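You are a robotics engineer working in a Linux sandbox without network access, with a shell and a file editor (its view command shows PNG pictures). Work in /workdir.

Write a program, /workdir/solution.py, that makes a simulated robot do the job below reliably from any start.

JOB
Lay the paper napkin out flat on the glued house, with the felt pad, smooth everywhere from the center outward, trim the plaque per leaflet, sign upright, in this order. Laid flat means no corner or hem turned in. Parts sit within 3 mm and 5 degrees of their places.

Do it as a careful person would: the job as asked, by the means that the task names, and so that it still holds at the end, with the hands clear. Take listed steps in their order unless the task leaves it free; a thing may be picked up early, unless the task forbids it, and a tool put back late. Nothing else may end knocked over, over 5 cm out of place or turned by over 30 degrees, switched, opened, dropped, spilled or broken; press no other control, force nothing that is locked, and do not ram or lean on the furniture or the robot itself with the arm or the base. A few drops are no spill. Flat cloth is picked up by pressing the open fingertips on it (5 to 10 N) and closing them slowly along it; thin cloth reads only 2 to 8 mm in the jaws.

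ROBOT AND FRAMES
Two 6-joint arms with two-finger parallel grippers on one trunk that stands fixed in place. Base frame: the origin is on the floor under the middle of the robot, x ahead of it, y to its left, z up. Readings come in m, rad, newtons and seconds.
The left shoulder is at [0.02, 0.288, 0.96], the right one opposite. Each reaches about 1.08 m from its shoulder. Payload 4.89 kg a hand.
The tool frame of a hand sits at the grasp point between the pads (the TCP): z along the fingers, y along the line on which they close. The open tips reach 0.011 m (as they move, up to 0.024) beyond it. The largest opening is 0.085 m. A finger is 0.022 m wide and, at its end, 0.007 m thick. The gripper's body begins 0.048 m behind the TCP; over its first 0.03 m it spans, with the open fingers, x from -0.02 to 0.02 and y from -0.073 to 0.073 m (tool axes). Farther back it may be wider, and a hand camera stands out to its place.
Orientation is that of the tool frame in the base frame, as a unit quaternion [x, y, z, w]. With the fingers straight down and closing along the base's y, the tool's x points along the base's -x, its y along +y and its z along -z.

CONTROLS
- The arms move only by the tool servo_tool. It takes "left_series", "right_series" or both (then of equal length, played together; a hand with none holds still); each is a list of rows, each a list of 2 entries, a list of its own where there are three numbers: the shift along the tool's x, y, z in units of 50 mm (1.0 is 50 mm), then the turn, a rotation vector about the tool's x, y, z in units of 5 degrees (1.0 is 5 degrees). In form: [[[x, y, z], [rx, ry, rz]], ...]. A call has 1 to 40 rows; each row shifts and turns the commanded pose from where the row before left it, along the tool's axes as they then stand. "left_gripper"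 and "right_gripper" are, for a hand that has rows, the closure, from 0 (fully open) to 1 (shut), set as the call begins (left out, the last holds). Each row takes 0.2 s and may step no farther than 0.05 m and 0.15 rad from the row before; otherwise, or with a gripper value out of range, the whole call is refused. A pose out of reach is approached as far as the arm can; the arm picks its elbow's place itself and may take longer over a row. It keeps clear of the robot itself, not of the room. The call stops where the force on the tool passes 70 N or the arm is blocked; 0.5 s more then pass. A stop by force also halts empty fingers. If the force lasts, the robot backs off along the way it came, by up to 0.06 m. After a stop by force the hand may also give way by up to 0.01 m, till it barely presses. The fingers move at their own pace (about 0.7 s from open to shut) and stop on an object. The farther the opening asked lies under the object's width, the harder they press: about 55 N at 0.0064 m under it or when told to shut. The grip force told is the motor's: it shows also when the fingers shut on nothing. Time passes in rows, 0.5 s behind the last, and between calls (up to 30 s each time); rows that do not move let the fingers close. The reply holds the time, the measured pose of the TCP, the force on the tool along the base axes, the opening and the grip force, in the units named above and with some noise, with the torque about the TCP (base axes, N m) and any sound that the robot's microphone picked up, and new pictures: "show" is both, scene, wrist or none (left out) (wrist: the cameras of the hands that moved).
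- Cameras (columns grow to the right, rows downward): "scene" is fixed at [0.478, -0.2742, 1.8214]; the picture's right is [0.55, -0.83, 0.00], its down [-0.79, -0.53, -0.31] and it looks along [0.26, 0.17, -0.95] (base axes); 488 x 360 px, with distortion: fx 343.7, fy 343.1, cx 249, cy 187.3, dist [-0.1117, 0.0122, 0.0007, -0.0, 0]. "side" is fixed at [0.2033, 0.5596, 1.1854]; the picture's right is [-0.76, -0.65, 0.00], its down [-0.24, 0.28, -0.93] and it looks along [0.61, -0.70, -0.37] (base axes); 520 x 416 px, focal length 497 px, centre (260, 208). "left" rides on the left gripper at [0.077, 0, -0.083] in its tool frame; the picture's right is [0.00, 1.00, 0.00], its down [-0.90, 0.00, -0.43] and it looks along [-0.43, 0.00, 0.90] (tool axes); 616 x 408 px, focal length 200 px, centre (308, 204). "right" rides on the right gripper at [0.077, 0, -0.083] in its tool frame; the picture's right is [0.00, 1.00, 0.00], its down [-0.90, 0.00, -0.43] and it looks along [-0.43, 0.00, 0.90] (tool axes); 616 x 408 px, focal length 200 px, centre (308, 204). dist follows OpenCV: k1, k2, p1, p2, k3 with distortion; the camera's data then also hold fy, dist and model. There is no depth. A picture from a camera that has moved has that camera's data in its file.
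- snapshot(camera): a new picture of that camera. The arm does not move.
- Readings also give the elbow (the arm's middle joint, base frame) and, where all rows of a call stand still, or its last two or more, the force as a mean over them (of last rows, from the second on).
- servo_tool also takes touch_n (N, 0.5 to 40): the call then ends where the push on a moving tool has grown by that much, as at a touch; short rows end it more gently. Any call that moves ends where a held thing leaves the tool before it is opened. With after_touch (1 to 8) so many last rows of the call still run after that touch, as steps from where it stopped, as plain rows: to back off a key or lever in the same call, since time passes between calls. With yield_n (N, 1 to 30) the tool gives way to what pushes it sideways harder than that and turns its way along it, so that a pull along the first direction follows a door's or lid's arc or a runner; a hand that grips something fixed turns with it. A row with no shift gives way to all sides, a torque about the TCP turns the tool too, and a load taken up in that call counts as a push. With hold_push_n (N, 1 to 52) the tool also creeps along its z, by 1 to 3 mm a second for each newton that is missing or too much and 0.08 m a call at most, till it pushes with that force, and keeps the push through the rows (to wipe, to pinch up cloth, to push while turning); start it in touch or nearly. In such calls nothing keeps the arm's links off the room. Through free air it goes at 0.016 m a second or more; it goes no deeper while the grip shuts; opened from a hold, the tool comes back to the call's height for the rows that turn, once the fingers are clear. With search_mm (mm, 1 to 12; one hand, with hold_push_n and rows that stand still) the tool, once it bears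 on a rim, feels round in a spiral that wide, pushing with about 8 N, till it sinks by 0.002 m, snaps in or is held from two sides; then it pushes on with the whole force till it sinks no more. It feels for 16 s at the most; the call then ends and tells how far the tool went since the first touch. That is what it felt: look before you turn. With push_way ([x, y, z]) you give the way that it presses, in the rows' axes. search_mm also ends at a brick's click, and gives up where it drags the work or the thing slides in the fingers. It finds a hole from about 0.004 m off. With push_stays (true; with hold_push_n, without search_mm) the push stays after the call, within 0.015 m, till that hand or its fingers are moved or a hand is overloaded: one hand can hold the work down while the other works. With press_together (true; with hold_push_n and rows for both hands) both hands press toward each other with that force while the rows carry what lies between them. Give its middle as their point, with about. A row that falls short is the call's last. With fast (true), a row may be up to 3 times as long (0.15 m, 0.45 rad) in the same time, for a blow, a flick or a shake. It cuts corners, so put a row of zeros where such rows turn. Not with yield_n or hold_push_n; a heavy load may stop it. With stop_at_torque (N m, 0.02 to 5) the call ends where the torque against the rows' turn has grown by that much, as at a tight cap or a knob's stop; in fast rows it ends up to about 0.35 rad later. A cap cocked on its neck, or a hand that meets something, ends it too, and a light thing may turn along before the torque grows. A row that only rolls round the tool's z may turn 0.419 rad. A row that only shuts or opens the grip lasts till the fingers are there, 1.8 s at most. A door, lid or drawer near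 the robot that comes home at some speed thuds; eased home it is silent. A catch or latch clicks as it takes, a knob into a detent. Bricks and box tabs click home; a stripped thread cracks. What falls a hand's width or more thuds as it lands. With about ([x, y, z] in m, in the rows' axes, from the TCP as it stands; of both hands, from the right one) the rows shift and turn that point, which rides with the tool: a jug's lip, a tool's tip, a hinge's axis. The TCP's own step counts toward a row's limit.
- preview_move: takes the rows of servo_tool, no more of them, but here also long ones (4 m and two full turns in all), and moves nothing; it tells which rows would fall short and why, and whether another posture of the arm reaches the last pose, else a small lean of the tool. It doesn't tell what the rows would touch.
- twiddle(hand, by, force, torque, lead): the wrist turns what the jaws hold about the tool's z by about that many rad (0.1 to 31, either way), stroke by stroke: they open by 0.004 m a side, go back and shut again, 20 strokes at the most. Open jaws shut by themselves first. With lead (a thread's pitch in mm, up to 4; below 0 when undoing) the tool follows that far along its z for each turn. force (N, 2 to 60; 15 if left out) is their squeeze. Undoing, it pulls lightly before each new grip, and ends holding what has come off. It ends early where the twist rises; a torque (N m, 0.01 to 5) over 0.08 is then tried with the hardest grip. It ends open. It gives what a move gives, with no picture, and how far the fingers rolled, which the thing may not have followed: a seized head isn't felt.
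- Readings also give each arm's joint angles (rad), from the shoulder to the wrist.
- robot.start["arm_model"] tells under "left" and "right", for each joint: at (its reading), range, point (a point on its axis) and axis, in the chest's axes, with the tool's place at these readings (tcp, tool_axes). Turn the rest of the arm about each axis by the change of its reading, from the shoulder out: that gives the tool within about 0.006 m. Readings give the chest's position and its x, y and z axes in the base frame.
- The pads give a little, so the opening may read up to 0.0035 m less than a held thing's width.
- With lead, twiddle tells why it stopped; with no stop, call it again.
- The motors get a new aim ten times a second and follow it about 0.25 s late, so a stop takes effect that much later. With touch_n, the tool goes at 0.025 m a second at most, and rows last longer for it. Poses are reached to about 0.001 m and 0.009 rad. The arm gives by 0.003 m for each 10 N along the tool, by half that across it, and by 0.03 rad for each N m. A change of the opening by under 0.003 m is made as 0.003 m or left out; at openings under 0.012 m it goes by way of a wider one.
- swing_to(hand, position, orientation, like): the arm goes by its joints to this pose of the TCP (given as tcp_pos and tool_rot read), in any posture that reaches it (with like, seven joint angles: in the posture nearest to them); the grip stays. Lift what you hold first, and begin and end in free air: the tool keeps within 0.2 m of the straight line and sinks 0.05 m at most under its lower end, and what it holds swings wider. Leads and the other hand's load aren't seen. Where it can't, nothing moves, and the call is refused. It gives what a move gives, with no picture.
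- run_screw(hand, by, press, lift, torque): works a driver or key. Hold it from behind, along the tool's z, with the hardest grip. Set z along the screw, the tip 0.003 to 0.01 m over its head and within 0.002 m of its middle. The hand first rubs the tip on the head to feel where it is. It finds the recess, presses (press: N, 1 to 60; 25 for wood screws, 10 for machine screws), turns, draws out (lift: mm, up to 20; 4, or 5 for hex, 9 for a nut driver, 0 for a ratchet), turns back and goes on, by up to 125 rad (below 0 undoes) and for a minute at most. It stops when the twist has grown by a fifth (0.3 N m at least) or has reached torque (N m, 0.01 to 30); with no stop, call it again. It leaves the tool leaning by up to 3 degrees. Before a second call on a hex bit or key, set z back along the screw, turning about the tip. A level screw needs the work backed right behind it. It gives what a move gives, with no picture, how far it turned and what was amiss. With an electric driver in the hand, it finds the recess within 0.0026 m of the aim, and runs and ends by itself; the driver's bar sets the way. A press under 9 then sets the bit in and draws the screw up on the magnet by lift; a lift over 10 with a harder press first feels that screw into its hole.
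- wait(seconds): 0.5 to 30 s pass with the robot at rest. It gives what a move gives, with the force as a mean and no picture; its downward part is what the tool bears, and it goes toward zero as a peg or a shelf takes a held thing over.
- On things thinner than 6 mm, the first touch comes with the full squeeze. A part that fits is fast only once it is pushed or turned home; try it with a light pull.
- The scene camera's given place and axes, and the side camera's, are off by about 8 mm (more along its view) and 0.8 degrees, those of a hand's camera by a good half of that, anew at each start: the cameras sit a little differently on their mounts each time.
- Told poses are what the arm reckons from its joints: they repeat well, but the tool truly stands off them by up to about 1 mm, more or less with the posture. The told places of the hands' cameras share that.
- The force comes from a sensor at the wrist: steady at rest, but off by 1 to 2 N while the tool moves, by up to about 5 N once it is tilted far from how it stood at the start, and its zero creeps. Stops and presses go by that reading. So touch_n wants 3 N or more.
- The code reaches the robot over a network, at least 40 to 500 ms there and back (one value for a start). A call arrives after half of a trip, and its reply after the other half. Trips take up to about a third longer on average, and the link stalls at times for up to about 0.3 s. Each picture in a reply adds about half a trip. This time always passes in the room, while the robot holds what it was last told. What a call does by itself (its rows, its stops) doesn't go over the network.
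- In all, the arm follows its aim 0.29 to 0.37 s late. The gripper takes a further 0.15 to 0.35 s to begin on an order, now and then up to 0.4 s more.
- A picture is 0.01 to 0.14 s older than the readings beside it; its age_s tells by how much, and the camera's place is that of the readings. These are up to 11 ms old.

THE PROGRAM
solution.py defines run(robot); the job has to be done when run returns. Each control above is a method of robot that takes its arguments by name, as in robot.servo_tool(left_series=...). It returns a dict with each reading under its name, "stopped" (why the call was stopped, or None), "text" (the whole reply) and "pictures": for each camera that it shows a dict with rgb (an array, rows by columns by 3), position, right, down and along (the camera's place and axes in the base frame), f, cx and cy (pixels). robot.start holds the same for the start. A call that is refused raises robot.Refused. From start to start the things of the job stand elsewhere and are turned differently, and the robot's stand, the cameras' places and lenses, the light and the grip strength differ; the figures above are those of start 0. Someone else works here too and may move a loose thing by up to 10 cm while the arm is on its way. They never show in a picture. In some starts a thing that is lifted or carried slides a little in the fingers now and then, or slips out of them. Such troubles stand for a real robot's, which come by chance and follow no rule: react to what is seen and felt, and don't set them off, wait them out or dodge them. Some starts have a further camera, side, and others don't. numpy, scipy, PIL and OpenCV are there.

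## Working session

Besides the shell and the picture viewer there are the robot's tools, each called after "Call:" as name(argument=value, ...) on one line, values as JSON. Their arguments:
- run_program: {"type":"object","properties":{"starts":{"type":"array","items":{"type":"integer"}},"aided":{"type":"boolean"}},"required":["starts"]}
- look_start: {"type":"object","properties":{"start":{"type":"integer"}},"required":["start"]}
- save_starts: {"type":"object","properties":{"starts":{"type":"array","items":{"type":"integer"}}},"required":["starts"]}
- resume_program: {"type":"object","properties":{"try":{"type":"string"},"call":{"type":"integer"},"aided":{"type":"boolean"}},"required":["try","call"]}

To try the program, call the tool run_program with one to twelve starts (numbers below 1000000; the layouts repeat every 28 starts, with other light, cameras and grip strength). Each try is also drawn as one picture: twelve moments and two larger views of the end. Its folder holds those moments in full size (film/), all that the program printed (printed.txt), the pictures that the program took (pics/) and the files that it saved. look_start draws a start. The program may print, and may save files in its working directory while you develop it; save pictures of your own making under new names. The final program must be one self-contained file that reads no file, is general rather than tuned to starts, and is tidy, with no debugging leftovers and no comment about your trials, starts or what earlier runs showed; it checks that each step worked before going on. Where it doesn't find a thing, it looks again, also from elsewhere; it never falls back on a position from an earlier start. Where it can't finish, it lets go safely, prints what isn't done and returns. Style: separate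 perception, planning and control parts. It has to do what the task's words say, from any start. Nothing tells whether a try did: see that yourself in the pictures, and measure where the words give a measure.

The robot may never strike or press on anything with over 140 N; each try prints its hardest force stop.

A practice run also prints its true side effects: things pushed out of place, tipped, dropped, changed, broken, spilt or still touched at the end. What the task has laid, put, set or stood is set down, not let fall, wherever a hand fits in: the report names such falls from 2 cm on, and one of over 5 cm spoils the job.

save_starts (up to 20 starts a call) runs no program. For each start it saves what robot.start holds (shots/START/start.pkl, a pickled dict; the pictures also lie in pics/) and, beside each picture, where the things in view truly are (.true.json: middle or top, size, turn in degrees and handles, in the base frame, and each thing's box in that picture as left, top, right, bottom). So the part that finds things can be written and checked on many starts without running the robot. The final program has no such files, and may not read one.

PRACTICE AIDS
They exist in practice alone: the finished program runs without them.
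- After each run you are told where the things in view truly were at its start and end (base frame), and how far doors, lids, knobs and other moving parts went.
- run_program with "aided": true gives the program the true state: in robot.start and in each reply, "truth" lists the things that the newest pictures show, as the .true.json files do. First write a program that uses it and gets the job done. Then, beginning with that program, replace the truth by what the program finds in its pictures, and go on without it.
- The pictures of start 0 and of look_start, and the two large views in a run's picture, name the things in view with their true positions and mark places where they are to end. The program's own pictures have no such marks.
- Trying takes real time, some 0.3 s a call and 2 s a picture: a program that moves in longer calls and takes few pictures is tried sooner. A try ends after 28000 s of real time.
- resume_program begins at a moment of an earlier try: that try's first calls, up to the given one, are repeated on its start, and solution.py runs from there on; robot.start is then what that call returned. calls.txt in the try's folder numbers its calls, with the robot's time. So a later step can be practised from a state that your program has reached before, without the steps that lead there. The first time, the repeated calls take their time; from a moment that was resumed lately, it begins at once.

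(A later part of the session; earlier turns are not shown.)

```bash
cd /workdir; cat src/e_plan.py
```

```text
@dataclass(eq=False)
class Thing:
    """A loose thing, where it was last seen, and where it was first picked up."""
    shape: Shape
    pose: np.ndarray
    origin: np.ndarray = None
    upset: bool = False  # it has fallen, and may lie in any way
    support: float = 1   # of the fit by which it was last measured
    misses: int = 0      # how often the fingers have been stopped on their way down beside it
    tried: list = field(default_factory=list)    # poses of a hand that have done no good
    doubted: list = field(default_factory=list)  # poses in which it failed to show from close by

    @property
    def rest(self):
        """The one of its shape's rests that it lies nearest to."""
        return max(self.shape.rests, key=lambda rest: rest[2, :3] @ self.pose[2, :3])

    @property
    def toppled(self):
        return tilt_of(self.rest) > 45

    @property
    def bottom(self):
        return transform(self.pose, self.shape.corners)[:, 2].min()

    @property
    def among_pegs(self):
        return abs(self.bottom - TABLE - BOARD_TOP) < 10 * MM

    def has_tried(self, tool):
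        return any(distance(tool, old) < 8 * MM and angle_between(tool, old) < 12 for old in self.tried)

    @contextmanager
    def supposed(self, pose):
        """Plans as if it had another pose."""
        true_pose, self.pose = self.pose, pose
        yield
        self.pose = true_pose


@dataclass
class Bench:
    """What is known to be on the table."""
    plaque: dict          # its pose, as each hand has measured it
    loose: list
    worktop: Area
    clutter: np.ndarray   # points on top of other things
    inland: np.ndarray    # points of the table well away from its edges and from those things
    fitted: list = field(default_factory=list)  # the places that are filled
    drawn: np.ndarray = field(default_factory=lambda: np.zeros(2))  # how far the plaque has gone

    @property
    def assembly(self):
        """The plaque and what has been put on it, as (shape, place on the plaque)."""
        return [(BOARD, np.eye(4)), (HOUSE, np.eye(4)), *((place.shape, place.pose) for place in self.fitted)]

    def move_plaque(self, side, pose):
        """Takes over a hand's new measurement of the plaque for both hands."""
        self.drawn = self.drawn + (pose - self.plaque[side])[:2, 3]
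        motion = pose @ inverse(self.plaque[side])
        self.plaque = {hand: motion @ old for hand, old in self.plaque.items()}

    def things(self, shape):
        return [thing for thing in self.loose if thing.shape is shape]

    def solids(self, side="left", but=None):
        """The plaque's pieces and then the loose things, as (shape, pose)."""
        return ([(shape, self.plaque[side] @ place) for shape, place in self.assembly]
                + [(thing.shape, thing.pose) for thing in self.loose if thing is not but])

    def above(self, thing):
        """The solids that reach higher than a thing's bottom, and so may hide some of it."""
        return [(shape, pose) for shape, pose in self.solids(but=thing)
                if transform(pose, shape.corners)[:, 2].max() > thing.bottom + 5 * MM]

    def tops(self, side="left", but=None):
        """Points on top of the solids and of the free pegs."""
        pegs = [transform(self.plaque[side] @ place.pose, at_height(HOLES[place.shape], PEG_HEIGHT))
                for place in PLACES if place not in self.fitted]
        return np.vstack([*(shape.upper_side(pose) for shape, pose in self.solids(side, but)),
                          *(peg + step for peg in pegs for step in at_height(rosette((2.5,), 4), 0))])

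    def floor_at(self, point):
        """The height of the table, the board or the house, whichever is uppermost at a point."""
        spot = transform(inverse(self.plaque["left"]), [point])[:, :2]
        return TABLE + max(shape.height * (outline_distance(shape.outline, spot)[0] < 0)
                           for shape in (BOARD, HOUSE))


LEANS = (0, -8, 8, -16, 16, -24, 24, -32, -40)
AWKWARD = 3.5       # the cost of a grasp from which a stopover is thought of
TIGHT = 8           # and from which the thing is first slid to more room
FEW, MANY = 3, 40   # spots on the table that are tried at first, and if those don't do
ABOVE_PEGS = 10     # mm, the height of fingertips that clear the pegs
HOVER = 40 * MM
RELEASE = 7 * MM    # by which the fingers open to let go
PASSING = 120 * MM  # the height at which a thing goes from hand to hand
STANDOFF = 90 * MM  # from which a hand comes to it there
MAX_DRAW = 43 * MM  # the plaque is moved no farther than this
SWIVEL = 50 * MM  # the opening of the fingers that turn the napkin on the table
GATHER = 19 * MM  # the width of napkin that a pinch gathers
TWIST = 9.5       # by which the napkin turns as it is gathered
UNTWIST = 6       # and by which it turns back if it is let go without being held
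HANG = 160 * MM   # the height at which it hangs free
DRAG = polygon((-114, 120), (-114, 105), (-29, 18), (-4, 8))  # the pinch's way: along, above
PARKED = {"left": pose_of((0.48, 0.50, 1.10), hand_down(0)),
          "right": pose_of((0.48, -0.44, 1.10), hand_down(0))}


def gaps(boxes, pose, points, within=30 * MM):
    """How far the points that are near lie outside boxes given in the axes of a pose."""
    local = transform(inverse(pose), points)
    low, high = boxes[:, 0].min(0) - within, boxes[:, 1].max(0) + within
    local = local[((local > low) & (local < high)).all(1)]
    outside = np.maximum(boxes[:, None, 0] - local, local - boxes[:, None, 1])
    apart = np.linalg.norm(np.maximum(outside, 0), axis=2) + np.minimum(outside.max(2), 0)
    return np.append(apart.min(0), within)


def on_fingertips(spot, yaw, lean, opening):
    """The pose of a hand whose fingertips stand on a spot, on their lower edge if it leans."""
    axes = hand_down(yaw, lean)
    return pose_of(spot - axes @ [11 * MM * np.sign(lean), 0, tip_reach(opening)], axes)


def camera_at(position, yaw, lean):
    """The pose of a hand that puts its camera in a position."""
    axes = hand_down(yaw, lean)
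    return pose_of(np.array(position) - axes @ CAMERA, axes)


def viewpoint(arm, target, height, yaw=0.0, lean=0.0):
    """A pose in an arm's reach, leaning about as asked, from which its camera looks on a point."""
    for change in sorted(range(-40, 45, 5), key=abs):
        ahead = turned(np.radians(yaw) * UP)[:, 0] * np.tan(np.radians(lean + change + 8))
        pose = camera_at(target + height * (UP - ahead), yaw, lean + change)
        if arm.reaches(pose):
            return pose
    return None


@dataclass(eq=False)
class Grasp:
    """A hand's hold on a thing."""
    side: str
    thing: Thing
    grip: Grip
    tool: np.ndarray   # the tool's pose in the thing's axes
    width: float       # of the fingers as they hold it
    opening: float     # and as they come and go
    cost: float = 0.0
    up: np.ndarray = field(default_factory=UP.copy)  # in the thing's axes
    light: bool = False  # the pad is held loosely and borne on at its rim, so that the felt lies flat

    def over(self, pose, height):
        """The pose of the hand on its way down to the thing in a pose."""
        return pose @ pose_of(height * self.up) @ self.tool

    def turn_over(self):
        """Takes note that the thing's top and bottom were mistaken for each other."""
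        turn = self.thing.shape.overturned
        self.tool, self.up = turn @ self.tool, turn[:3, :3] @ self.up


@dataclass
class Aim:
    """Somewhere to bring a thing."""
    pose: np.ndarray
    hands: tuple = HANDS
    cost: float = 0.0
    light: bool = False  # whether it takes a light grasp

    def admits(self, grasp):
        return grasp.side in self.hands and (grasp.light or not self.light)


def aims_at(shape, pose, **options):
    return [Aim(pose @ turn, **options) for turn in shape.turns]


def grasps_of(thing, side, rest=np.eye(4)):
    """The ways in which a hand may take a thing in a rest. Upright ones that see well cost least."""
    shape = thing.shape
    if abs(tilt_of(rest) - 90) > 45:
        flips, frames = (0, 180) if shape.symmetry % 2 else (0,), [rest @ turn for turn in shape.turns]
        ways = list(itertools.product(GRIPS[shape], flips, LEANS, frames))
        if shape is PAD and tilt_of(rest) < 45:
            ways += [(RIM_GRIP, 0, 0, frame) for frame in frames]
    else:
        length = np.ptp(transform(rest, shape.corners)[:, 0]) / MM
        grips = [Grip(share * length, shape.base / MM / 2, 0, shape.height / MM, 3)
                 for share in (-0.3, -0.15, 0, 0.15, 0.3)]
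        ways = list(itertools.product(grips, (0, 180), LEANS, [inverse(rest)]))
    if thing.among_pegs:
        ways += [(replace(grip, tips=ABOVE_PEGS, cost=grip.cost + 2), *way) for grip, *way in ways
                 if grip.tips < ABOVE_PEGS and grip is not RIM_GRIP]
    for grip, flip, lean, frame in ways:
        width = grip.width * MM
        tool = on_fingertips(grip.tips * MM * UP, grip.yaw + flip, lean, width)
        middle = transform(tool, (tip_reach(width) - 8 * MM) * UP)
        tool = frame @ shifted(tool, (np.array([grip.x, grip.y, 0]) * MM - middle) * (1 - UP))
        spot = abs(transform(inverse(tool), shape.sides))
        if ((spot[:, 0] < 13 * MM) & (spot[:, 1] > width / 2 + 2.5 * MM)).any():
            continue
        cost = grip.cost + (lean / 20) ** 2 + (lean > 0) * lean / 25 + abs(lean) / 40
        for play, extra in ((20 * MM, 0.0), (11 * MM, 0.5)):
            yield Grasp(side, thing, grip, tool, width, min(width + play, 84 * MM), cost + extra,
                        frame[:3, 2], light=grip is RIM_GRIP)


@lru_cache(maxsize=None)
def hand_skin(opening):
    return np.vstack([box_points(box, 9 * MM) for box in hand_boxes(opening)])


def hands_apart(first, second):
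    """Whether two hands on one thing keep clear of each other, also as they come and go."""
    if distance(backed(first.tool, 0.1), backed(second.tool, 0.1)) < 0.14:
        return False
    boxes, skin = hand_boxes(second.opening), hand_skin(first.width + RELEASE)
    poses = (inverse(backed(first.tool, a * MM)) @ backed(second.tool, b * MM)
             for a, b in ((0, 0), (0, 20), (20, 0), (0, 45), (45, 0)))
    return all(gaps(boxes, pose, skin, 6 * MM).min() > 5 * MM for pose in poses)


class Planner:
    """Chooses grasps, stopovers and routes that are in reach and keep the hands clear."""

    def __init__(self, bench, kinematics):
        self.bench, self.kinematics, self.clutter = bench, kinematics, cKDTree(bench.clutter)

    def wrist_is_clear(self, side, tool):
        return self.clutter.query(self.kinematics[side].joints(tool))[0].min() > 65 * MM

    def strain(self, grasp, pose, tops):
        """The cost of holding the thing in a pose and of coming down to it; a tight way costs much."""
        arm, boxes, tool = self.kinematics[grasp.side], hand_boxes(grasp.opening), pose @ grasp.tool
        if not arm.reaches(raised(tool, HOVER), 1 * MM) or not self.wrist_is_clear(grasp.side, tool):
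            return np.inf
        if (level_distance(tool, PARKED[other_hand(grasp.side)]) < 0.22
                or transform(tool, hand_skin(grasp.opening))[:, 2].min() < TABLE - 3 * MM):
            return np.inf
        tips = transform(tool, np.array([[-11 * MM, 0, 0], [11 * MM, 0, 0]]) + tip_reach(grasp.width) * UP)
        tops = tops[tops[:, 2] > tips[:, 2].min() - 1.5 * MM]
        crowding = 0.0
        for height in (0, 12 * MM, 25 * MM):
            known, other = (gaps(boxes, grasp.over(pose, height), points)
                            for points in (tops, self.bench.clutter))
            if known.min() < -1 * MM:
                return np.inf
            crowding = max(crowding, (ramp(known, 8 * MM, 0) ** 2).sum() / 12 + 8 * (known.min() < 1.5 * MM)
                           + (ramp(other, 12 * MM, 0) ** 2).sum() / 4)
        stretched = not grasp.light and arm.spare_reach(raised(tool, HOVER)) < 9 * MM
        return (crowding + 8 * stretched + 12 * grasp.thing.has_tried(tool)
                + np.interp(abs(arm.roll(tool)), [0, 150, 170], [0, 0.1, 1.1]))

    def best_aim(self, grasp, aims, tops=None):
        """The cost and the aim that suit a grasp best."""
        tops = self.bench.tops(grasp.side, grasp.thing) if tops is None else tops
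        options = [(aim.cost + self.strain(grasp, aim.pose, tops), aim) for aim in aims if aim.admits(grasp)]
        return min(options, key=lambda option: option[0], default=(np.inf, None))

    def transfer(self, thing, aims, limit=np.inf):
        """The cost of the cheapest way to an aim in one grasp, and that grasp if there is one."""
        best = (limit, None)
        for side in sorted({side for aim in aims for side in aim.hands}):
            tops = self.bench.tops(side, thing)
            for grasp in sorted(grasps_of(thing, side), key=lambda grasp: grasp.cost):
                if grasp.cost >= best[0] or not any(aim.admits(grasp) for aim in aims):
                    continue
                cost = grasp.cost + self.strain(grasp, thing.pose, tops)
                if cost < best[0]:
                    cost += self.best_aim(grasp, aims, tops)[0]
                if cost < best[0]:
                    best = (cost, grasp)
        return best

    def free_spots(self, thing, count=FEW):
        """Roomy spots on the table that are near to both arms but not to its front edge, the best first."""
        spots = self.bench.inland[::7]
        taken = cKDTree(np.vstack([self.bench.tops(but=thing), self.bench.clutter])[:, :2])
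        room = taken.query(spots)[0] - thing.shape.radius
        remoteness = np.max([np.linalg.norm(spots - arm.shoulder[:2], axis=1)
                             for arm in self.kinematics.values()], axis=0)
        costs = (3 * ramp(room, 35 * MM, 0) + 9 * (room < 8 * MM) + np.where(room < 3 * MM, np.inf, 0)
                 + 10 * np.maximum(remoteness - 0.85, 0) + 3 * ramp(remoteness, 0.86, 0.89)
                 + ramp(spots[:, 0] - self.bench.worktop.low[0], 0.14, 0.06))
        for _ in range(count):
            if costs.min() < np.inf:
                spot = spots[costs.argmin()]
                yield spot
                costs[np.linalg.norm(spots - spot, axis=1) < (0.08 if count == FEW else 0.04)] = np.inf

    def resting_places(self, thing, count=FEW, rest=np.eye(4)):
        """Aims on free parts of the table, turned in every way."""
        return [Aim(upright(*spot, TABLE, yaw) @ rest, cost=0.04 * rank)
                for rank, spot in enumerate(self.free_spots(thing, count)) for yaw in range(0, 360, 45)]

    def stopovers(self, thing, aims, places):
        """The first of some places on the table from which the thing can be brought on to one of the aims."""
        found = []
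        for place in places:
            with thing.supposed(place.pose):
                cost, grasp = self.transfer(thing, aims, limit=12.0)
            if grasp:
                found.append(replace(place, cost=place.cost + cost))
< truncated lines 308-388 >
...hers[:, 2] > top[2] - size[2] + 4 * MM, :2], body[2, 3])
        core, opening, best = np.array([[2 * MM - size / 2, size / 2 - 2 * MM]]), size.max() / 3, None
        for bearing in along + np.arange(0, 360, 45):
            effort = 0.0
            for shift in np.cumsum([8] * 3 + [16] * 8)[:, None] * MM * upright(yaw=bearing)[:3, 0]:
                effort += 0.3 + 8 * (gaps(core, shifted(body, shift), others).min() < 0)
                inland = np.linalg.norm(self.bench.inland - (top + shift)[:2], axis=1).min() < 35 * MM
                if effort > min(limit, 20) or not inland:
                    break
                side, poses = self.drag_poses(top, shift, along, opening)
                if side and not thing.has_tried(poses[1]):
                    remoteness = np.linalg.norm(top + shift - self.kinematics[side].shoulder)
                    no_grasp = 30 + 100 * max(remoteness - 0.9, 0)
                    with thing.supposed(shifted(thing.pose, shift)):
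                        cost = effort + self.ease(thing, min(limit - effort, no_grasp))
                    if cost < limit - 0.01:
                        limit, best = cost, (side, poses, opening)
        return best

    def drag_poses(self, top, shift, along, opening):
        """A hand, if any, and its poses at both ends of a shift with its fingertips spread in a direction."""
        for lean, side, yaw in itertools.product((0, 12, 24), HANDS[::1 if top[1] > 0 else -1], (90, -90)):
            arm = self.kinematics[side]
            axes = leaning(top - arm.shoulder, lean) @ hand_down(along + yaw)
            tips = tip_reach(opening) * axes[:, 2] - abs(axes[2, :2]) @ (11 * MM, opening / 2) * UP
            poses = [pose_of(spot - tips, axes) for spot in (top, top + shift)]
            if all(arm.reaches(raised(pose, HOVER), 1 * MM) and self.wrist_is_clear(side, pose)
                   for pose in poses):
                return side, poses
        return None, None

    def route(self, side, start, goal, opening, grasp=None):
        """Poses that lead up, across and down, no higher than is needed to keep clear."""
        arm = self.kinematics[side]
        points = np.vstack([self.bench.tops(side, grasp and grasp.thing), self.bench.clutter])
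        bodies = [(hand_boxes(opening), np.eye(4))]
        if grasp:
            corners = grasp.thing.shape.corners
            load = np.array([[corners.min(0) * (1 - UP), corners.max(0) + 0.1 * UP]])
            bodies.append((load, inverse(grasp.tool)))
        count = int(distance(start, goal) / 0.012 + abs(arm.roll(goal) - arm.roll(start)) / 8) + 2
        best = (-np.inf, [goal])
        for height in min(start[2, 3], goal[2, 3]) + np.arange(0, 0.2, 0.015):
            up, over = (raised(end, max(height - end[2, 3], 0)) for end in (start, goal))
            if min(arm.spare_reach(up), arm.spare_reach(over)) < -4 * MM:
                break
            gap = min(gaps(boxes, arm.between(up, over, share) @ place, points).min()
                      for share in np.linspace(0, 1, count) for boxes, place in bodies)
            if gap > best[0] + 1 * MM:
                best = (gap, [up, over, goal])
            if gap > 12 * MM:
                break
        return best[1]

    def way_in(self, place):
        """A pose on the plaque just beside a place that keeps a part off its neighbours as it comes down."""
        rims = np.vstack([transform(pose, other.top) for other, pose in self.bench.assembly[1:]])
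        rims = transform(inverse(place.pose), rims)[:, :2]
        rims = rims[outline_distance(place.shape.outline, rims) < 12 * MM]

        def room(shift):
            apart = outline_distance(place.shape.outline, rims - shift @ place.pose[:2, :2])
            return np.append(apart, 7 * MM).min() - 0.2 * np.linalg.norm(shift)
        return upright(*max(Area.around(np.zeros(2), 4 * MM, 2 * MM).spots, key=room)) @ place.pose

    def pressing(self, side, place, hand):
        """The pose of a hand, turned about as it is, with its shut fingertips amid a part's pegs."""
        pose = self.bench.plaque[side] @ place.pose
        spot = transform(pose, (0, 15 * MM * (place.shape is CHIMNEY), place.shape.height))
        for lean in range(0, 30, 2):
            axes = leaning(spot - self.kinematics[side].shoulder, lean) @ hand[:3, :3]
            tip = np.array([-11 * MM * np.clip(20 * axes[2, 0], -1, 1), 0, tip_reach(0)])
            tool = pose_of(spot - axes @ tip, axes)
            if self.kinematics[side].reaches(raised(tool, 15 * MM), 4 * MM):
                break
        return tool

    def plaque_shift(self):
        """The least shift of the plaque that lets upright hands smooth all of the house, or None."""
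        plan = Smoothing(self.bench, self.kinematics)
        shifts = Area((-0.06, -0.06), (0, 0.06), 2 * MM).spots
        lengths, spare = np.linalg.norm(shifts, axis=1), np.inf
        for side, arm in self.kinematics.items():
            for spot in (plan.CENTRE, *plan.rim(side)):
                out = (plan.pad_at(side, spot)[:3, 3] - arm.shoulder)[:2]
                nearer = np.linalg.norm(out) - np.linalg.norm(out + shifts, axis=1)
                spare = np.minimum(spare, plan.spare_reach(side, spot) + nearer)
        others = np.vstack([self.bench.clutter, *(transform(thing.pose, thing.shape.top)
                                                  for thing in self.bench.loose)])
        rim = transform(self.bench.plaque["left"], along_outline(BOARD.outline, 3 * MM) @ np.eye(2, 3))
        room = cKDTree(others[:, :2]).query(rim[:, :2] + shifts[:, None], distance_upper_bound=0.03)[0].min(1)
        stay = lengths.argmin()
        costs = lengths + 20 * np.maximum(6 * MM - spare, 0) + 0.4 * np.maximum(22 * MM - room, 0)
        barred = ((room < min(9 * MM, room[stay]))
                  | (np.linalg.norm(shifts + self.bench.drawn, axis=1) > MAX_DRAW))
        best = np.where(barred, np.inf, costs).argmin()
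        if spare[stay] > 1 * MM or barred[best] or spare[best] < spare[stay] + 3 * MM:
            return None
        return np.append(shifts[best], 0)

    def pull(self, shift):
        """A hand, and its pose where its shut fingers meet the far side of the house for a shift."""
        away, boxes = -unit(shift), hand_boxes(0)
        for lean, side in itertools.product(range(0, 44, 4), HANDS):
            plaque = self.bench.plaque[side]
            house = transform(plaque, HOUSE.top)
            pose = on_fingertips(plaque[:3, 3] + (BOARD_TOP + PEG_HEIGHT + 3 * MM) * UP,
                                 heading(away), lean, 0)
            while gaps(boxes, pose, house).min() < 0:
                pose = shifted(pose, away * MM)
            if self.kinematics[side].reaches(shifted(pose, 12 * MM * away + HOVER * UP), 4 * MM):
                return side, pose
        raise Trouble("the plaque is out of reach")

    def swivel(self, napkin):
        """A hand, and its poses that slide the napkin to where there is room and turn it as the house is."""
        for _, way in sorted(self.turning_ways(napkin), key=lambda option: option[0]):
            for side, yaw in itertools.product(HANDS, (90, -90, 0, 180)):
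                arm = self.kinematics[side]
                poses = [pose @ on_fingertips(np.zeros(3), yaw, 0, SWIVEL) for pose in way]
                if (all(arm.reaches(raised(pose, HOVER)) for pose in poses)
                        and abs(np.diff([arm.roll(pose) for pose in poses])).max() < 100):
                    note("swivel", side, yaw, [(pose - way[0])[:2, 3] / MM for pose in way[1:3]], "cost %.0f" % (_ / MM))
                    return side, poses
        raise Trouble("the napkin is out of reach")

    def turning_ways(self, napkin):
        """Ways for the napkin's centre, two slides and a turn each, with their costs."""
        start = napkin.pose @ upright(*Smoothing.CENTRE)
        turn = yaw_of(inverse(start) @ self.bench.plaque["left"])
        rim = at_height(along_outline(GABLE, 12 * MM) - Smoothing.CENTRE, 0)
        others = cKDTree(np.vstack([self.bench.tops(but=napkin), self.bench.clutter])[:, :2])
        inland = cKDTree(self.bench.inland)

        def brushing(steps):
            points = np.vstack([transform(start @ upright(x, y, 0, yaw), rim) for x, y, yaw in steps])[:, :2]
            room = others.query(points, distance_upper_bound=0.02)[0]
            return 0.02 * (ramp(np.minimum(room, 0.06 - inland.query(points)[0]), 11 * MM, 0) ** 2).sum()

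        for x, y in Area.around(np.zeros(2), 132 * MM, 12 * MM).spots:
            end = np.array([x, y, 0])
            slides = [(np.linalg.norm([via, end - via], axis=1).sum()
                       + brushing([*np.linspace(0, via, 7)[1:], *np.linspace(via, end, 7)[1:]]), via)
                      for via in (end * (1, 0, 0), end * (0, 1, 0), end / 2)]
            cost, via = min(slides, key=lambda slide: slide[0])
            for angle in (turn, turn - 360 * np.sign(turn)):
                steps = np.linspace(end, (x, y, angle), 25)
                yield (cost + brushing(steps) + 0.4 * MM * abs(angle),
                       [start @ upright(x, y, 0, yaw) for x, y, yaw in ((0, 0, 0), via, *steps[::6])])

    def pinch(self, napkin):
        """The grasp for the napkin, and the poses of the hand that draw it onto the house."""
        tips, options, plan = tip_reach(GATHER) * UP, [], Smoothing(self.bench, self.kinematics)
        for side, skew, lean in itertools.product(HANDS, (0, -8, 8, 180), range(-24, 25, 2)):
            tool = upright(0, PINCH.y * MM) @ pose_of(tips, hand_down(PINCH.yaw + skew))
            single = plan.beyond_ridge(other_hand(side))
            axes = hand_down(PINCH.yaw + skew - TWIST + UNTWIST * single, lean)
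            hand = pose_of(11 * MM * abs(axes[2, 0]) * UP - axes @ tips, axes)
            way = [self.bench.plaque[side] @ upright(3.5 * MM, (PINCH.y - 1) * MM + y, HOUSE_TOP + z) @ hand
                   for y, z in DRAG]
            arm = self.kinematics[side]
            if (arm.reaches(napkin.pose @ tool, 6 * MM) and arm.reaches(way[-1], 6 * MM)
                    and arm.reaches(way[0], -np.inf)):
                cost = abs(lean) + (side == "right") + 20 * bool(skew) + 30 * single
                options.append((Grasp(side, napkin, PINCH, tool, PINCH.width * MM, GATHER, cost), way))
        if not options:
            raise Trouble("the napkin or the house is out of reach")
        grasp, way = min(options, key=lambda option: option[0].cost)
        lifted = raised(napkin.pose @ grasp.tool, TABLE + HANG - napkin.pose[2, 3])
        return grasp, [self.within_reach(grasp.side, pose, tips) for pose in (lifted, *way)]

    def within_reach(self, side, pose, pivot):
        """The pose, leaning away from the shoulder about a point of the tool as far as need be."""
        arm, pivot = self.kinematics[side], transform(pose, pivot)
        for lean in range(40):
            swing = leaning(pivot - arm.shoulder, lean)
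            leant = pose_of(pivot - swing @ pivot, swing) @ pose
            if arm.spare_reach(leant) > 6 * MM:
                break
        return leant


class Smoothing:
    """Where the pad goes on the house. Each hand rubs the half on its side while the other holds."""
    CENTRE = np.array([0, -12]) * MM
    RIM = mirrored((43, -71), (43, 18), (0, 66))  # as far as the middle of the pad goes
    APART = 43 * MM  # the least distance from there to the fingertips of the holder
    # How far the pad's middle keeps to its side. The right hand's holder has to stand farther in,
    # for the border of the half that has been rubbed is drawn in and would hook onto its fingers.
    ASIDE = {"left": 8 * MM, "right": 15 * MM}

    def __init__(self, bench, kinematics):
        self.bench, self.kinematics = bench, kinematics
        self.yaw = 90 * round(-yaw_of(bench.plaque["left"]) / 90)

    def toward(self, side):
        """The direction on the house that points to the side of a hand."""
        return upright(yaw=self.yaw)[:2, 1] * (1 if side == "left" else -1)

    def beyond_ridge(self, side):
        """Whether the ridge of the house points to the side of a hand."""
        return self.toward(side)[1] > 0.5

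    def pad_at(self, side, spot):
        return self.bench.plaque[side] @ upright(*spot, HOUSE_TOP + NAPKIN.height, self.yaw)

    def spare_reach(self, side, spot):
        tool = on_fingertips(RIM_GRIP.tips * MM * UP, RIM_GRIP.yaw, 0, RIM_GRIP.width * MM)
        return self.kinematics[side].spare_reach(self.pad_at(side, spot) @ tool)

    def hand_for(self, spot):
        """The left hand goes first, and takes all spots that it reaches."""
        left, right = (self.spare_reach(hand, spot) for hand in HANDS)
        return "left" if left > min(1 * MM, right) else "right"

    def dabs(self, side):
        """A hand's spots in rings round the centre that pat the napkin down, the innermost first."""
        ends = along_outline(self.RIM, 50 * MM) - self.CENTRE
        spots = self.CENTRE + sorted([0 * ends[0], *0.5 * ends, *0.92 * ends], key=np.linalg.norm)
        return [self.in_reach(side, spot) for spot in spots if self.hand_for(spot) == side]

    def rim(self, side):
        """A hand's share of the rim, the spots that lie straight away from the holder first."""
        outward, ends = self.toward(side), []
        for end in along_outline(self.RIM, 30 * MM):
            aside = (end - self.CENTRE) @ outward
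            if aside > 10 * MM or (aside >= -10 * MM and self.hand_for(end) == side):
                ends.append(end)
        return sorted(ends, key=lambda end: -unit(end - self.CENTRE) @ outward)

    def hub(self, side, centre):
        """Where a hand's strokes begin, with the pad over the napkin's centre."""
        return centre + self.ASIDE[side] * self.toward(side)

    def strokes(self, side, centre):
        """The ends of a hand's strokes. None comes nearer to the holder than where they begin."""
        hub, outward = self.hub(side, centre), self.toward(side)
        return [self.in_reach(side, end + max((hub - end) @ outward, 0) * outward, hub)
                for end in self.rim(side)]

    def in_reach(self, side, spot, hub=CENTRE):
        """The spot, or the first on the way from it to the hub that a hand reaches."""
        way = np.linspace(spot, hub, 60)
        return next((spot for spot in way if self.spare_reach(side, spot) > 1 * MM), hub)

    def aims(self, side):
        return aims_at(PAD, self.pad_at(side, self.CENTRE), hands=(side,), light=True)

    def holding(self, side, hub):
        """The pose and the opening of a hand that lies low on its side, its fingertips on the napkin."""
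        outward = self.toward(side)
        along, opening = ((0, -8 * MM), 56 * MM) if abs(outward[0]) > 0.5 else ((0, 0), 44 * MM)
        spot = np.append(hub + along + self.APART * outward, HOUSE_TOP)
        return self.bench.plaque[side] @ on_fingertips(spot, heading(outward), -62, opening), opening
```

```bash
cd /workdir; cat src/h_paper.py
```

```text
PAT = 5.5  # N, on the pad as it pats
RUB = 4    # N, on the pad as it strokes
HOLD = 5   # N, on the fingers that hold the napkin meanwhile
SETBACK = (-0.5 * MM, 3.3 * MM)  # by which it draws back as it is let go and smoothed


class Paperer:
    """Lays the napkin on the house and smooths it."""

    def __init__(self, hands):
        self.hands, self.bench, self.planner = hands, hands.bench, hands.planner
        self.plan = Smoothing(self.bench, self.planner.kinematics)
        (self.napkin,), (self.pad,) = self.bench.things(NAPKIN), self.bench.things(PAD)
        self.print = None
        self.lies = np.eye(4)  # the napkin's pose on the house
        self.flat = False

    @property
    def centre(self):
        """Where the napkin's centre lies on the house."""
        return transform(self.lies, (*self.plan.CENTRE, 0))[:2]

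    def lies_within(self, offset, turn):
        """Whether the napkin is flat, and its centre and its turn are that near to the house's."""
        return (self.flat and np.linalg.norm(self.centre - self.plan.CENTRE) < offset
                and abs(yaw_of(self.lies)) < turn)

    def inspect(self, side=None):
        """Measures how the napkin lies, twice if it looks creased; tells whether it is on the house."""
        for height in (0.21, 0.24):
            plaque, view = self.hands.follow_plaque(side, height)
            top = raised(plaque, HOUSE_TOP)
            fit = self.print.find(view, top)
            self.napkin.pose, self.lies = fit.pose, inverse(top) @ fit.pose
            agreement, flaw = self.print.compare(view, fit.pose)
            self.flat = agreement > 0.45 and flaw < 0.76
            note("PRINT", "%.2f flaw %.2f" % (agreement, flaw), brief(self.lies))
            if self.flat:
                break
        return agreement > 0.38

    # ---- Laying

    def lay(self):
        """Lays the napkin, and lays it anew if it comes to lie creased or far askew.

        Pushing it into place would only pucker it, and each new pinch leaves a crease.
        """
        for _ in range(3):
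            self.draw_in()
            side = self.hands.persist(self.spread)
            self.bench.loose.remove(self.napkin)
            if not self.inspect(side):
                self.bench.loose.append(self.napkin)
            elif self.lies_within(15 * MM, 15):
                self.draw_in()
                return
        raise Trouble("the napkin doesn't come to lie flat on the house")

    def draw_in(self):
        """Draws the plaque a little nearer if upright hands don't reach all of the house."""
        for _ in range(3):
            shift = self.planner.plaque_shift()
            if shift is None:
                return
            side, touching = self.planner.pull(shift)
            arm, clear = self.hands.alone(side), -12 * MM * unit(shift)
            self.hands.travel(arm, raised(shifted(touching, clear), HOVER), opening=0.0)
            if not arm.feel_to(shifted(touching, clear), 4, 0.025):
                arm.feel_to(shifted(touching, shift), 25, 0.015)
                note("draw", shift / MM, feel(arm, shifted(touching, shift)))
                arm.move(shifted(arm.pose, clear / 2), 0.03)
            arm.rise(HOVER)
            self.hands.follow_plaque(side)

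    def spread(self):
        """Lifts the napkin by its tip and draws it over the house. Gives the side that did it.

        Where the other hand has room, it checks how the napkin lies and holds it as it is let go.
        """
        grasp, (lifted, *way) = self.pick_up()
        arm, holder = self.hands.arms[grasp.side], self.hands.arms[other_hand(grasp.side)]
        arm.move(lifted, 0.1)
        self.draw_on(arm, way)
        if self.plan.beyond_ridge(holder.side):
            self.release(arm)
        else:
            self.align(arm, holder, way)
            with self.pinned(holder, self.plan.hub(arm.side, self.plan.CENTRE)):
                self.release(arm)
        arm.rise(HOVER, 0.05)
        return arm.side

    def draw_on(self, arm, way):
        for pose, speed in zip(way[:-1], (0.1, 0.05, 0.05)):
            arm.move(pose, speed)
        arm.move(way[-1], 0.05, within=0.7 * MM)

    def align(self, arm, holder, way):
        """Takes the napkin back off the house and draws it on anew as long as it lies askew."""
        for _ in range(3):
            self.stand_by(holder, self.plan.hub(arm.side, self.plan.CENTRE))
            top = self.bench.plaque[holder.side] @ upright(*SETBACK, HOUSE_TOP)
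            fit = self.print.find(holder.look(), top, below=-15 * MM)
            self.lies, self.flat = inverse(top) @ fit.pose, fit.support > 0.4
            note("HELD", "%.2f" % fit.support, brief(self.lies), napkin_truth())
            if self.lies_within(2 * MM, 2) or not self.lies_within(20 * MM, 20):
                return
            self.hands.park(holder.side)
            for pose in (*way[-2::-1], raised(way[0], 15 * MM)):
                arm.move(pose, 0.05)
            correction = inverse(way[-1]) @ top @ inverse(fit.pose) @ way[-1]
            way = [pose @ correction for pose in way]
            self.draw_on(arm, way)

    def release(self, arm):
        """Opens the pinch while it presses on the house, which draws the fold out again."""
        arm.feel_to(raised(arm.pose, -18 * MM), 3)
        arm.press(4, 0.6)
        arm.grasp = None
        for opening in (GATHER / 2, GATHER):
            arm.press(4, 0.6, opening=opening)

    def stand_by(self, holder, hub):
        """Brings a hand to where it can lay its fingertips on the napkin from. Gives that pose."""
        pose, opening = self.plan.holding(holder.side, hub)
        off = raised(backed(pose, STANDOFF), HOVER)
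        self.hands.travel(holder, off, opening, 0.15)
        return off

    @contextmanager
    def pinned(self, holder, hub):
        """The fingertips of a hand hold the napkin down meanwhile."""
        off = self.stand_by(holder, hub)
        try:
            self.hands.lay_fingers(holder, *self.plan.holding(holder.side, hub), HOLD, push_stays=True)
            yield
        finally:
            holder.rise(8 * MM, 0.02)
            holder.move(off, 0.05)

    def pick_up(self):
        """Pinches the napkin, wherever it lies. Gives the grasp and the way onto the house."""
        for _ in range(5):
            on_table = self.napkin in self.bench.loose
            if on_table:
                view = self.hands.locate(self.napkin, "left")
                self.print = self.print or Print(view, self.napkin.pose)
                if angle_between(self.napkin.pose, self.bench.plaque["left"]) > 20:
                    self.swivel()
                    continue
            grasp, way = self.planner.pinch(self.napkin)
            if self.pinch(self.hands.alone(grasp.side), grasp, on_table):
                if not on_table:
                    self.bench.loose.append(self.napkin)
                return grasp, way
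        raise Trouble("the napkin could not be picked up")

    def swivel(self):
        """Turns the napkin where it lies, for it would curl if it were turned while it hangs."""
        side, poses = self.planner.swivel(self.napkin)
        arm = self.hands.alone(side)
        self.hands.travel(arm, raised(poses[0], HOVER), SWIVEL, 0.15)
        if self.hands.still_there(arm, self.napkin):
            self.hands.slide(arm, poses, SWIVEL, 3)
            self.napkin.pose = poses[-1] @ inverse(poses[0]) @ self.napkin.pose

    def pinch(self, arm, grasp, on_table):
        """Gathers a fold of the napkin between the fingertips; tells whether they have it."""
        self.hands.travel(arm, raised(self.napkin.pose @ grasp.tool, 45 * MM), GATHER, 0.15)
        for height in (9 * MM, 6 * MM):
            if on_table and not self.hands.still_there(arm, self.napkin):
                arm.rise(HOVER)
                return False
            arm.move(raised(self.napkin.pose @ grasp.tool, height), 0.05, within=0.7 * MM)
        arm.feel_to(raised(self.napkin.pose @ grasp.tool, -10 * MM), 3)
        arm.press(5, 1.2)
        for opening in (GATHER * 2 / 3, GATHER / 3, 0):
            arm.press(5, 0.6, opening=opening)
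        arm.grasp = grasp
        note("pinch", arm.side, arm.opening, feel(arm, self.napkin.pose @ grasp.tool))
        if not arm.holds:
            self.hands.let_go(arm, grasp)
        return arm.grasp is not None

    # ---- Smoothing

    def smooth(self):
        """Pats the napkin down, rubs each half from the centre outward, and puts the pad back."""
        for side in HANDS:
            dabs, strokes = self.plan.dabs(side), self.plan.strokes(side, self.centre)
            self.hands.persist(self.smooth_half, side, dabs, strokes)
            self.hands.persist(self.put_pad_down, side)
            if not self.inspect(other_hand(side)):
                raise Trouble("the napkin has come off the house")

    def smooth_half(self, side, dabs, strokes):
        """One hand's turn with the pad. What is done is struck off the two lists."""
        arm = self.hands.fetch(self.pad, self.plan.aims(side))
        self.hands.hover(arm, partial(self.hand_at, arm, self.plan.CENTRE))
        self.pat(arm, dabs)
        self.rub(arm, strokes)
        note("half", peek(1))

    def put_pad_down(self, side):
        """The left hand leaves the pad where the right one can take it; that one puts it back."""
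        if side == "right":
            aims = [Aim(self.pad.origin)]
            self.hands.set_down(self.hands.fetch(self.pad, aims), aims)
        elif self.hands.arms[side].grasp:
            self.hands.put_aside(self.hands.arms[side], self.plan.aims("right"))

    def hand_at(self, arm, spot):
        """The pose of the hand when the pad in it rests on a spot of the house."""
        pad = self.plan.pad_at(arm.side, spot)
        return nearest_turned([pad @ turn @ arm.grasp.tool for turn in PAD.turns],
                              pose_of(rotation=hand_down(0)))

    def touch_down(self, arm, pose, hop, force):
        """Comes down on the napkin from a little above, and makes sure that the pad isn't wedged."""
        arm.move(raised(pose, hop), 0.1)
        arm.move(raised(pose, 3 * MM), 0.05)
        arm.press(force, 1.4)
        if not arm.holds_lightly:
            arm.grasp.light = False
            arm.rise(hop)
            raise Slipped("the felt pad has jammed in the fingers")

    def pat(self, arm, spots):
        """Presses on each spot. The pad hops high, for the napkin curls up round the first ones."""
        while spots:
            self.touch_down(arm, self.hand_at(arm, spots[0]), 30 * MM, PAT)
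            note("dab", spots[0] / MM, feel(arm, self.hand_at(arm, spots[0])), arm.squeeze, peek(len(spots) % 5 == 1))
            spots.pop(0)
            arm.rise(30 * MM)

    def rub(self, arm, ends):
        """Strokes from the centre to each end while the other hand keeps the napkin from sliding.

        The pad in turn keeps it down as that hand leaves, for it may cling to the fingers.
        """
        holder, outward = self.hands.arms[other_hand(arm.side)], self.plan.toward(arm.side)
        hub = self.plan.hub(arm.side, self.centre)
        aside = raised(self.hand_at(arm, self.centre + 70 * MM * outward), HOVER)
        arm.move(aside, 0.1)
        with self.pinned(holder, hub):
            while ends:
                self.stroke(arm, hub, ends[0])
                note("stroke", ends[0] / MM, peek(len(ends) % 2))
                ends.pop(0)
            self.touch_down(arm, self.hand_at(arm, hub + 5 * MM * outward), 15 * MM, PAT)
        arm.rise(20 * MM)
        arm.move(aside, 0.1)
        self.hands.park(holder.side)

    def stroke(self, arm, start, end):
        for _ in range(3):
            self.touch_down(arm, self.hand_at(arm, start), 15 * MM, RUB)
            goal = shifted(arm.pose, (self.hand_at(arm, end) - arm.pose)[:3, 3] * (1 - UP))
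            arm.press_along(RUB, arm.rows_to(goal, 0.022))
            short = distance(arm.pose, goal)
            note("   ", feel(arm, goal), arm.squeeze)
            arm.rise(15 * MM)
            if short < 8 * MM:
                return
        raise Trouble("a stroke of the pad doesn't get to the rim")
```

```bash
cd /workdir; cat src/f_arm.py; cat dev/t46.py
```

```text
# ======================================================================================
# Control
# ======================================================================================

ROW_TIME = 0.2
STILL = [[0, 0, 0], [0, 0, 0]]


class Link:
    """The robot and its newest readings."""

    def __init__(self, robot):
        self.robot = robot
        self.readings = dict(robot.start)

    def servo(self, **arguments):
        try:
            reply = self.robot.servo_tool(**arguments)
        except self.robot.Refused as refusal:
            raise Trouble(f"a move was refused: {refusal}") from refusal
        self.readings.update(reply)
        return reply["stopped"] or ""


class Arm:
    """Moves one hand and takes pictures with its camera."""

    def __init__(self, link, side):
        start = link.robot.start
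        self.link, self.side = link, side
        self.kinematics = Kinematics(start["arm_model"][side], np.array(start["chest position"]))
        self.eye = Eye(inverse(self.pose) @ camera_pose(start["pictures"][side]))
        self.grasp = None

    def reading(self, name):
        return self.link.readings[f"{self.side}_{name}"]

    @property
    def pose(self):
        rotation = Rotation.from_quat(self.reading("tool_rot")).as_matrix()
        return pose_of(self.reading("tcp_pos"), rotation)

    @property
    def opening(self):
        return self.reading("width")

    @property
    def squeeze(self):
        return self.reading("finger_force")

    @property
    def holds(self):
        """Whether the fingers still press on something as wide as what they took."""
        width = self.grasp.width
        if self.grasp.light:
            return self.squeeze > 0.8 or self.opening > width - 0.25 * MM
        return max(width - 6 * MM, 0.8 * MM) < self.opening < width + 6 * MM

    @property
    def holds_lightly(self):
        return self.opening < self.grasp.width + 0.8 * MM and self.squeeze < 9

    @property
    def load(self):
        """What is in the hand, as a list of (shape, pose)."""
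        return [(self.grasp.thing.shape, self.pose @ inverse(self.grasp.tool))] if self.grasp else []

    def look(self):
        picture = self.link.robot.snapshot(camera=self.side)["pictures"][self.side]
        return View(picture, self.eye, self.opening)

    def rows_to(self, goal, speed, turn=0.14):
        """Rows that lead straight to a pose; none turns by more than so many radians."""
        start = self.pose
        for count in itertools.count(int(distance(start, goal) / speed / ROW_TIME) + 1):
            poses = [self.kinematics.between(start, goal, k / count) for k in range(1, count + 1)]
            steps = [inverse(a) @ b for a, b in zip([start, *poses], poses)]
            if max(np.linalg.norm(turn_of(step)) for step in steps) < min(turn, 0.06 + 0.6 * speed):
                return [[list(step[:3, 3] / 0.05), list(np.degrees(turn_of(step)) / 5)] for step in steps]

    def play(self, rows, opening=None, **options):
        """Runs the rows and tells whether they ended at a touch."""
        if opening is not None:
            options[self.side + "_gripper"] = float(np.clip(1 - opening / FULL_OPENING, 0, 1))
        for first in range(0, len(rows), 40):
            stopped = self.link.servo(**{self.side + "_series": rows[first:first + 40]}, **options)
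            if self.grasp and not self.holds:
                raise Slipped(f"the {self.grasp.thing.shape.name} slipped from the {self.side} hand")
            if "left the tool" in stopped:
                return False
            if stopped and not {"touch_n", "search_mm"} & set(options):
                raise Blocked(f"the {self.side} arm was stopped: {stopped}")
            if stopped:
                return True
        return False

    def move(self, goal, speed=0.2, opening=None, within=3 * MM):
        """Goes straight to a pose, and corrects what is left of the way if that is too much."""
        for attempt in range(3):
            there = distance(self.pose, goal) < within and angle_between(self.pose, goal) < 500 * within
            if there and (attempt or opening is None):
                return
            self.play(self.rows_to(goal, speed) + [STILL], opening)
        if distance(self.pose, goal) > 10 * MM:
            raise Trouble(f"the {self.side} arm doesn't get where it is sent")

    def rise(self, height, speed=0.08):
        self.move(raised(self.pose, height), speed)

    def set_opening(self, opening):
        """Opens or shuts the fingers; they are told again if they were halted on their way."""
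        for _ in range(4):
            self.play([STILL] * 5, opening)
            if not self.link.readings["stopped"]:
                break

    def close_gently(self, width):
        """Shuts the fingers on a thing of that width with about 2 N; tells whether that worked.

        Fingertips that catch on a wider foot are brought a little higher.
        """
        asked = width - 0.8 * MM
        for _ in range(6):
            self.set_opening(asked)
            note("gentle", "%.2f" % (asked / MM), self.opening, self.squeeze)
            caught = self.opening > width + 0.3 * MM
            if not caught and 1.0 < self.squeeze < 3.2:
                return True
            asked += 0 if caught else 0.08 * MM * np.sign(self.squeeze - 2.0)
            self.set_opening(asked + 6 * MM)
            if caught:
                self.play(self.rows_to(raised(self.pose, 1 * MM), 0.01))
        return False

    def feel_to(self, goal, force, speed=0.01):
        """Goes slowly toward a pose and tells whether something was touched on the way."""
        return self.play(self.rows_to(goal, speed), touch_n=force)

    def press(self, force, seconds, **options):
        """Presses straight down. A jolt ends that early, with the hand backed off."""
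        with suppress(Blocked):
            self.press_along(force, [STILL] * round(seconds / ROW_TIME), **options)

    def press_along(self, force, rows, **options):
        self.play(rows, hold_push_n=force, push_way=list(-self.pose[2, :3]), **options)


exec(open("dev/t23.py").read().rsplit("if __name__",1)[0])
for k in range(28):
    B,T=real_bench(k); pl=Planner(B,K)
    for _ in range(3):
        s=pl.plaque_shift()
        if s is None: break
        B.move_plaque('left',shifted(B.plaque['left'],s))
    sm=Smoothing(B,K); pad=B.things(PAD)[0]
    for n in B.things(NAPKIN): B.loose.remove(n)
    g,d=pl.taking(pad,sm.aims('left'))
    lg=[x for x in grasps_of(pad,'left') if x.light][0]; A=pl.places_aside(lg,sm.aims('right')); c,a=pl.best_aim(lg,A)
    o=pad.pose; pad.pose=a.pose; g2,d2=pl.taking(pad,sm.aims('right'))
    print(k,g.side,d,'aside',a.pose[:2,3].round(2),'%.1f'%c,g2 and g2.side,d2,[len(sm.dabs(h)) for h in HANDS],[len(sm.strokes(h,sm.CENTRE)) for h in HANDS])
    if k in(0,2,9): print([np.round(np.array(sm.strokes(h,sm.CENTRE))[:,1]*1e3).astype(int).tolist() for h in HANDS])
```

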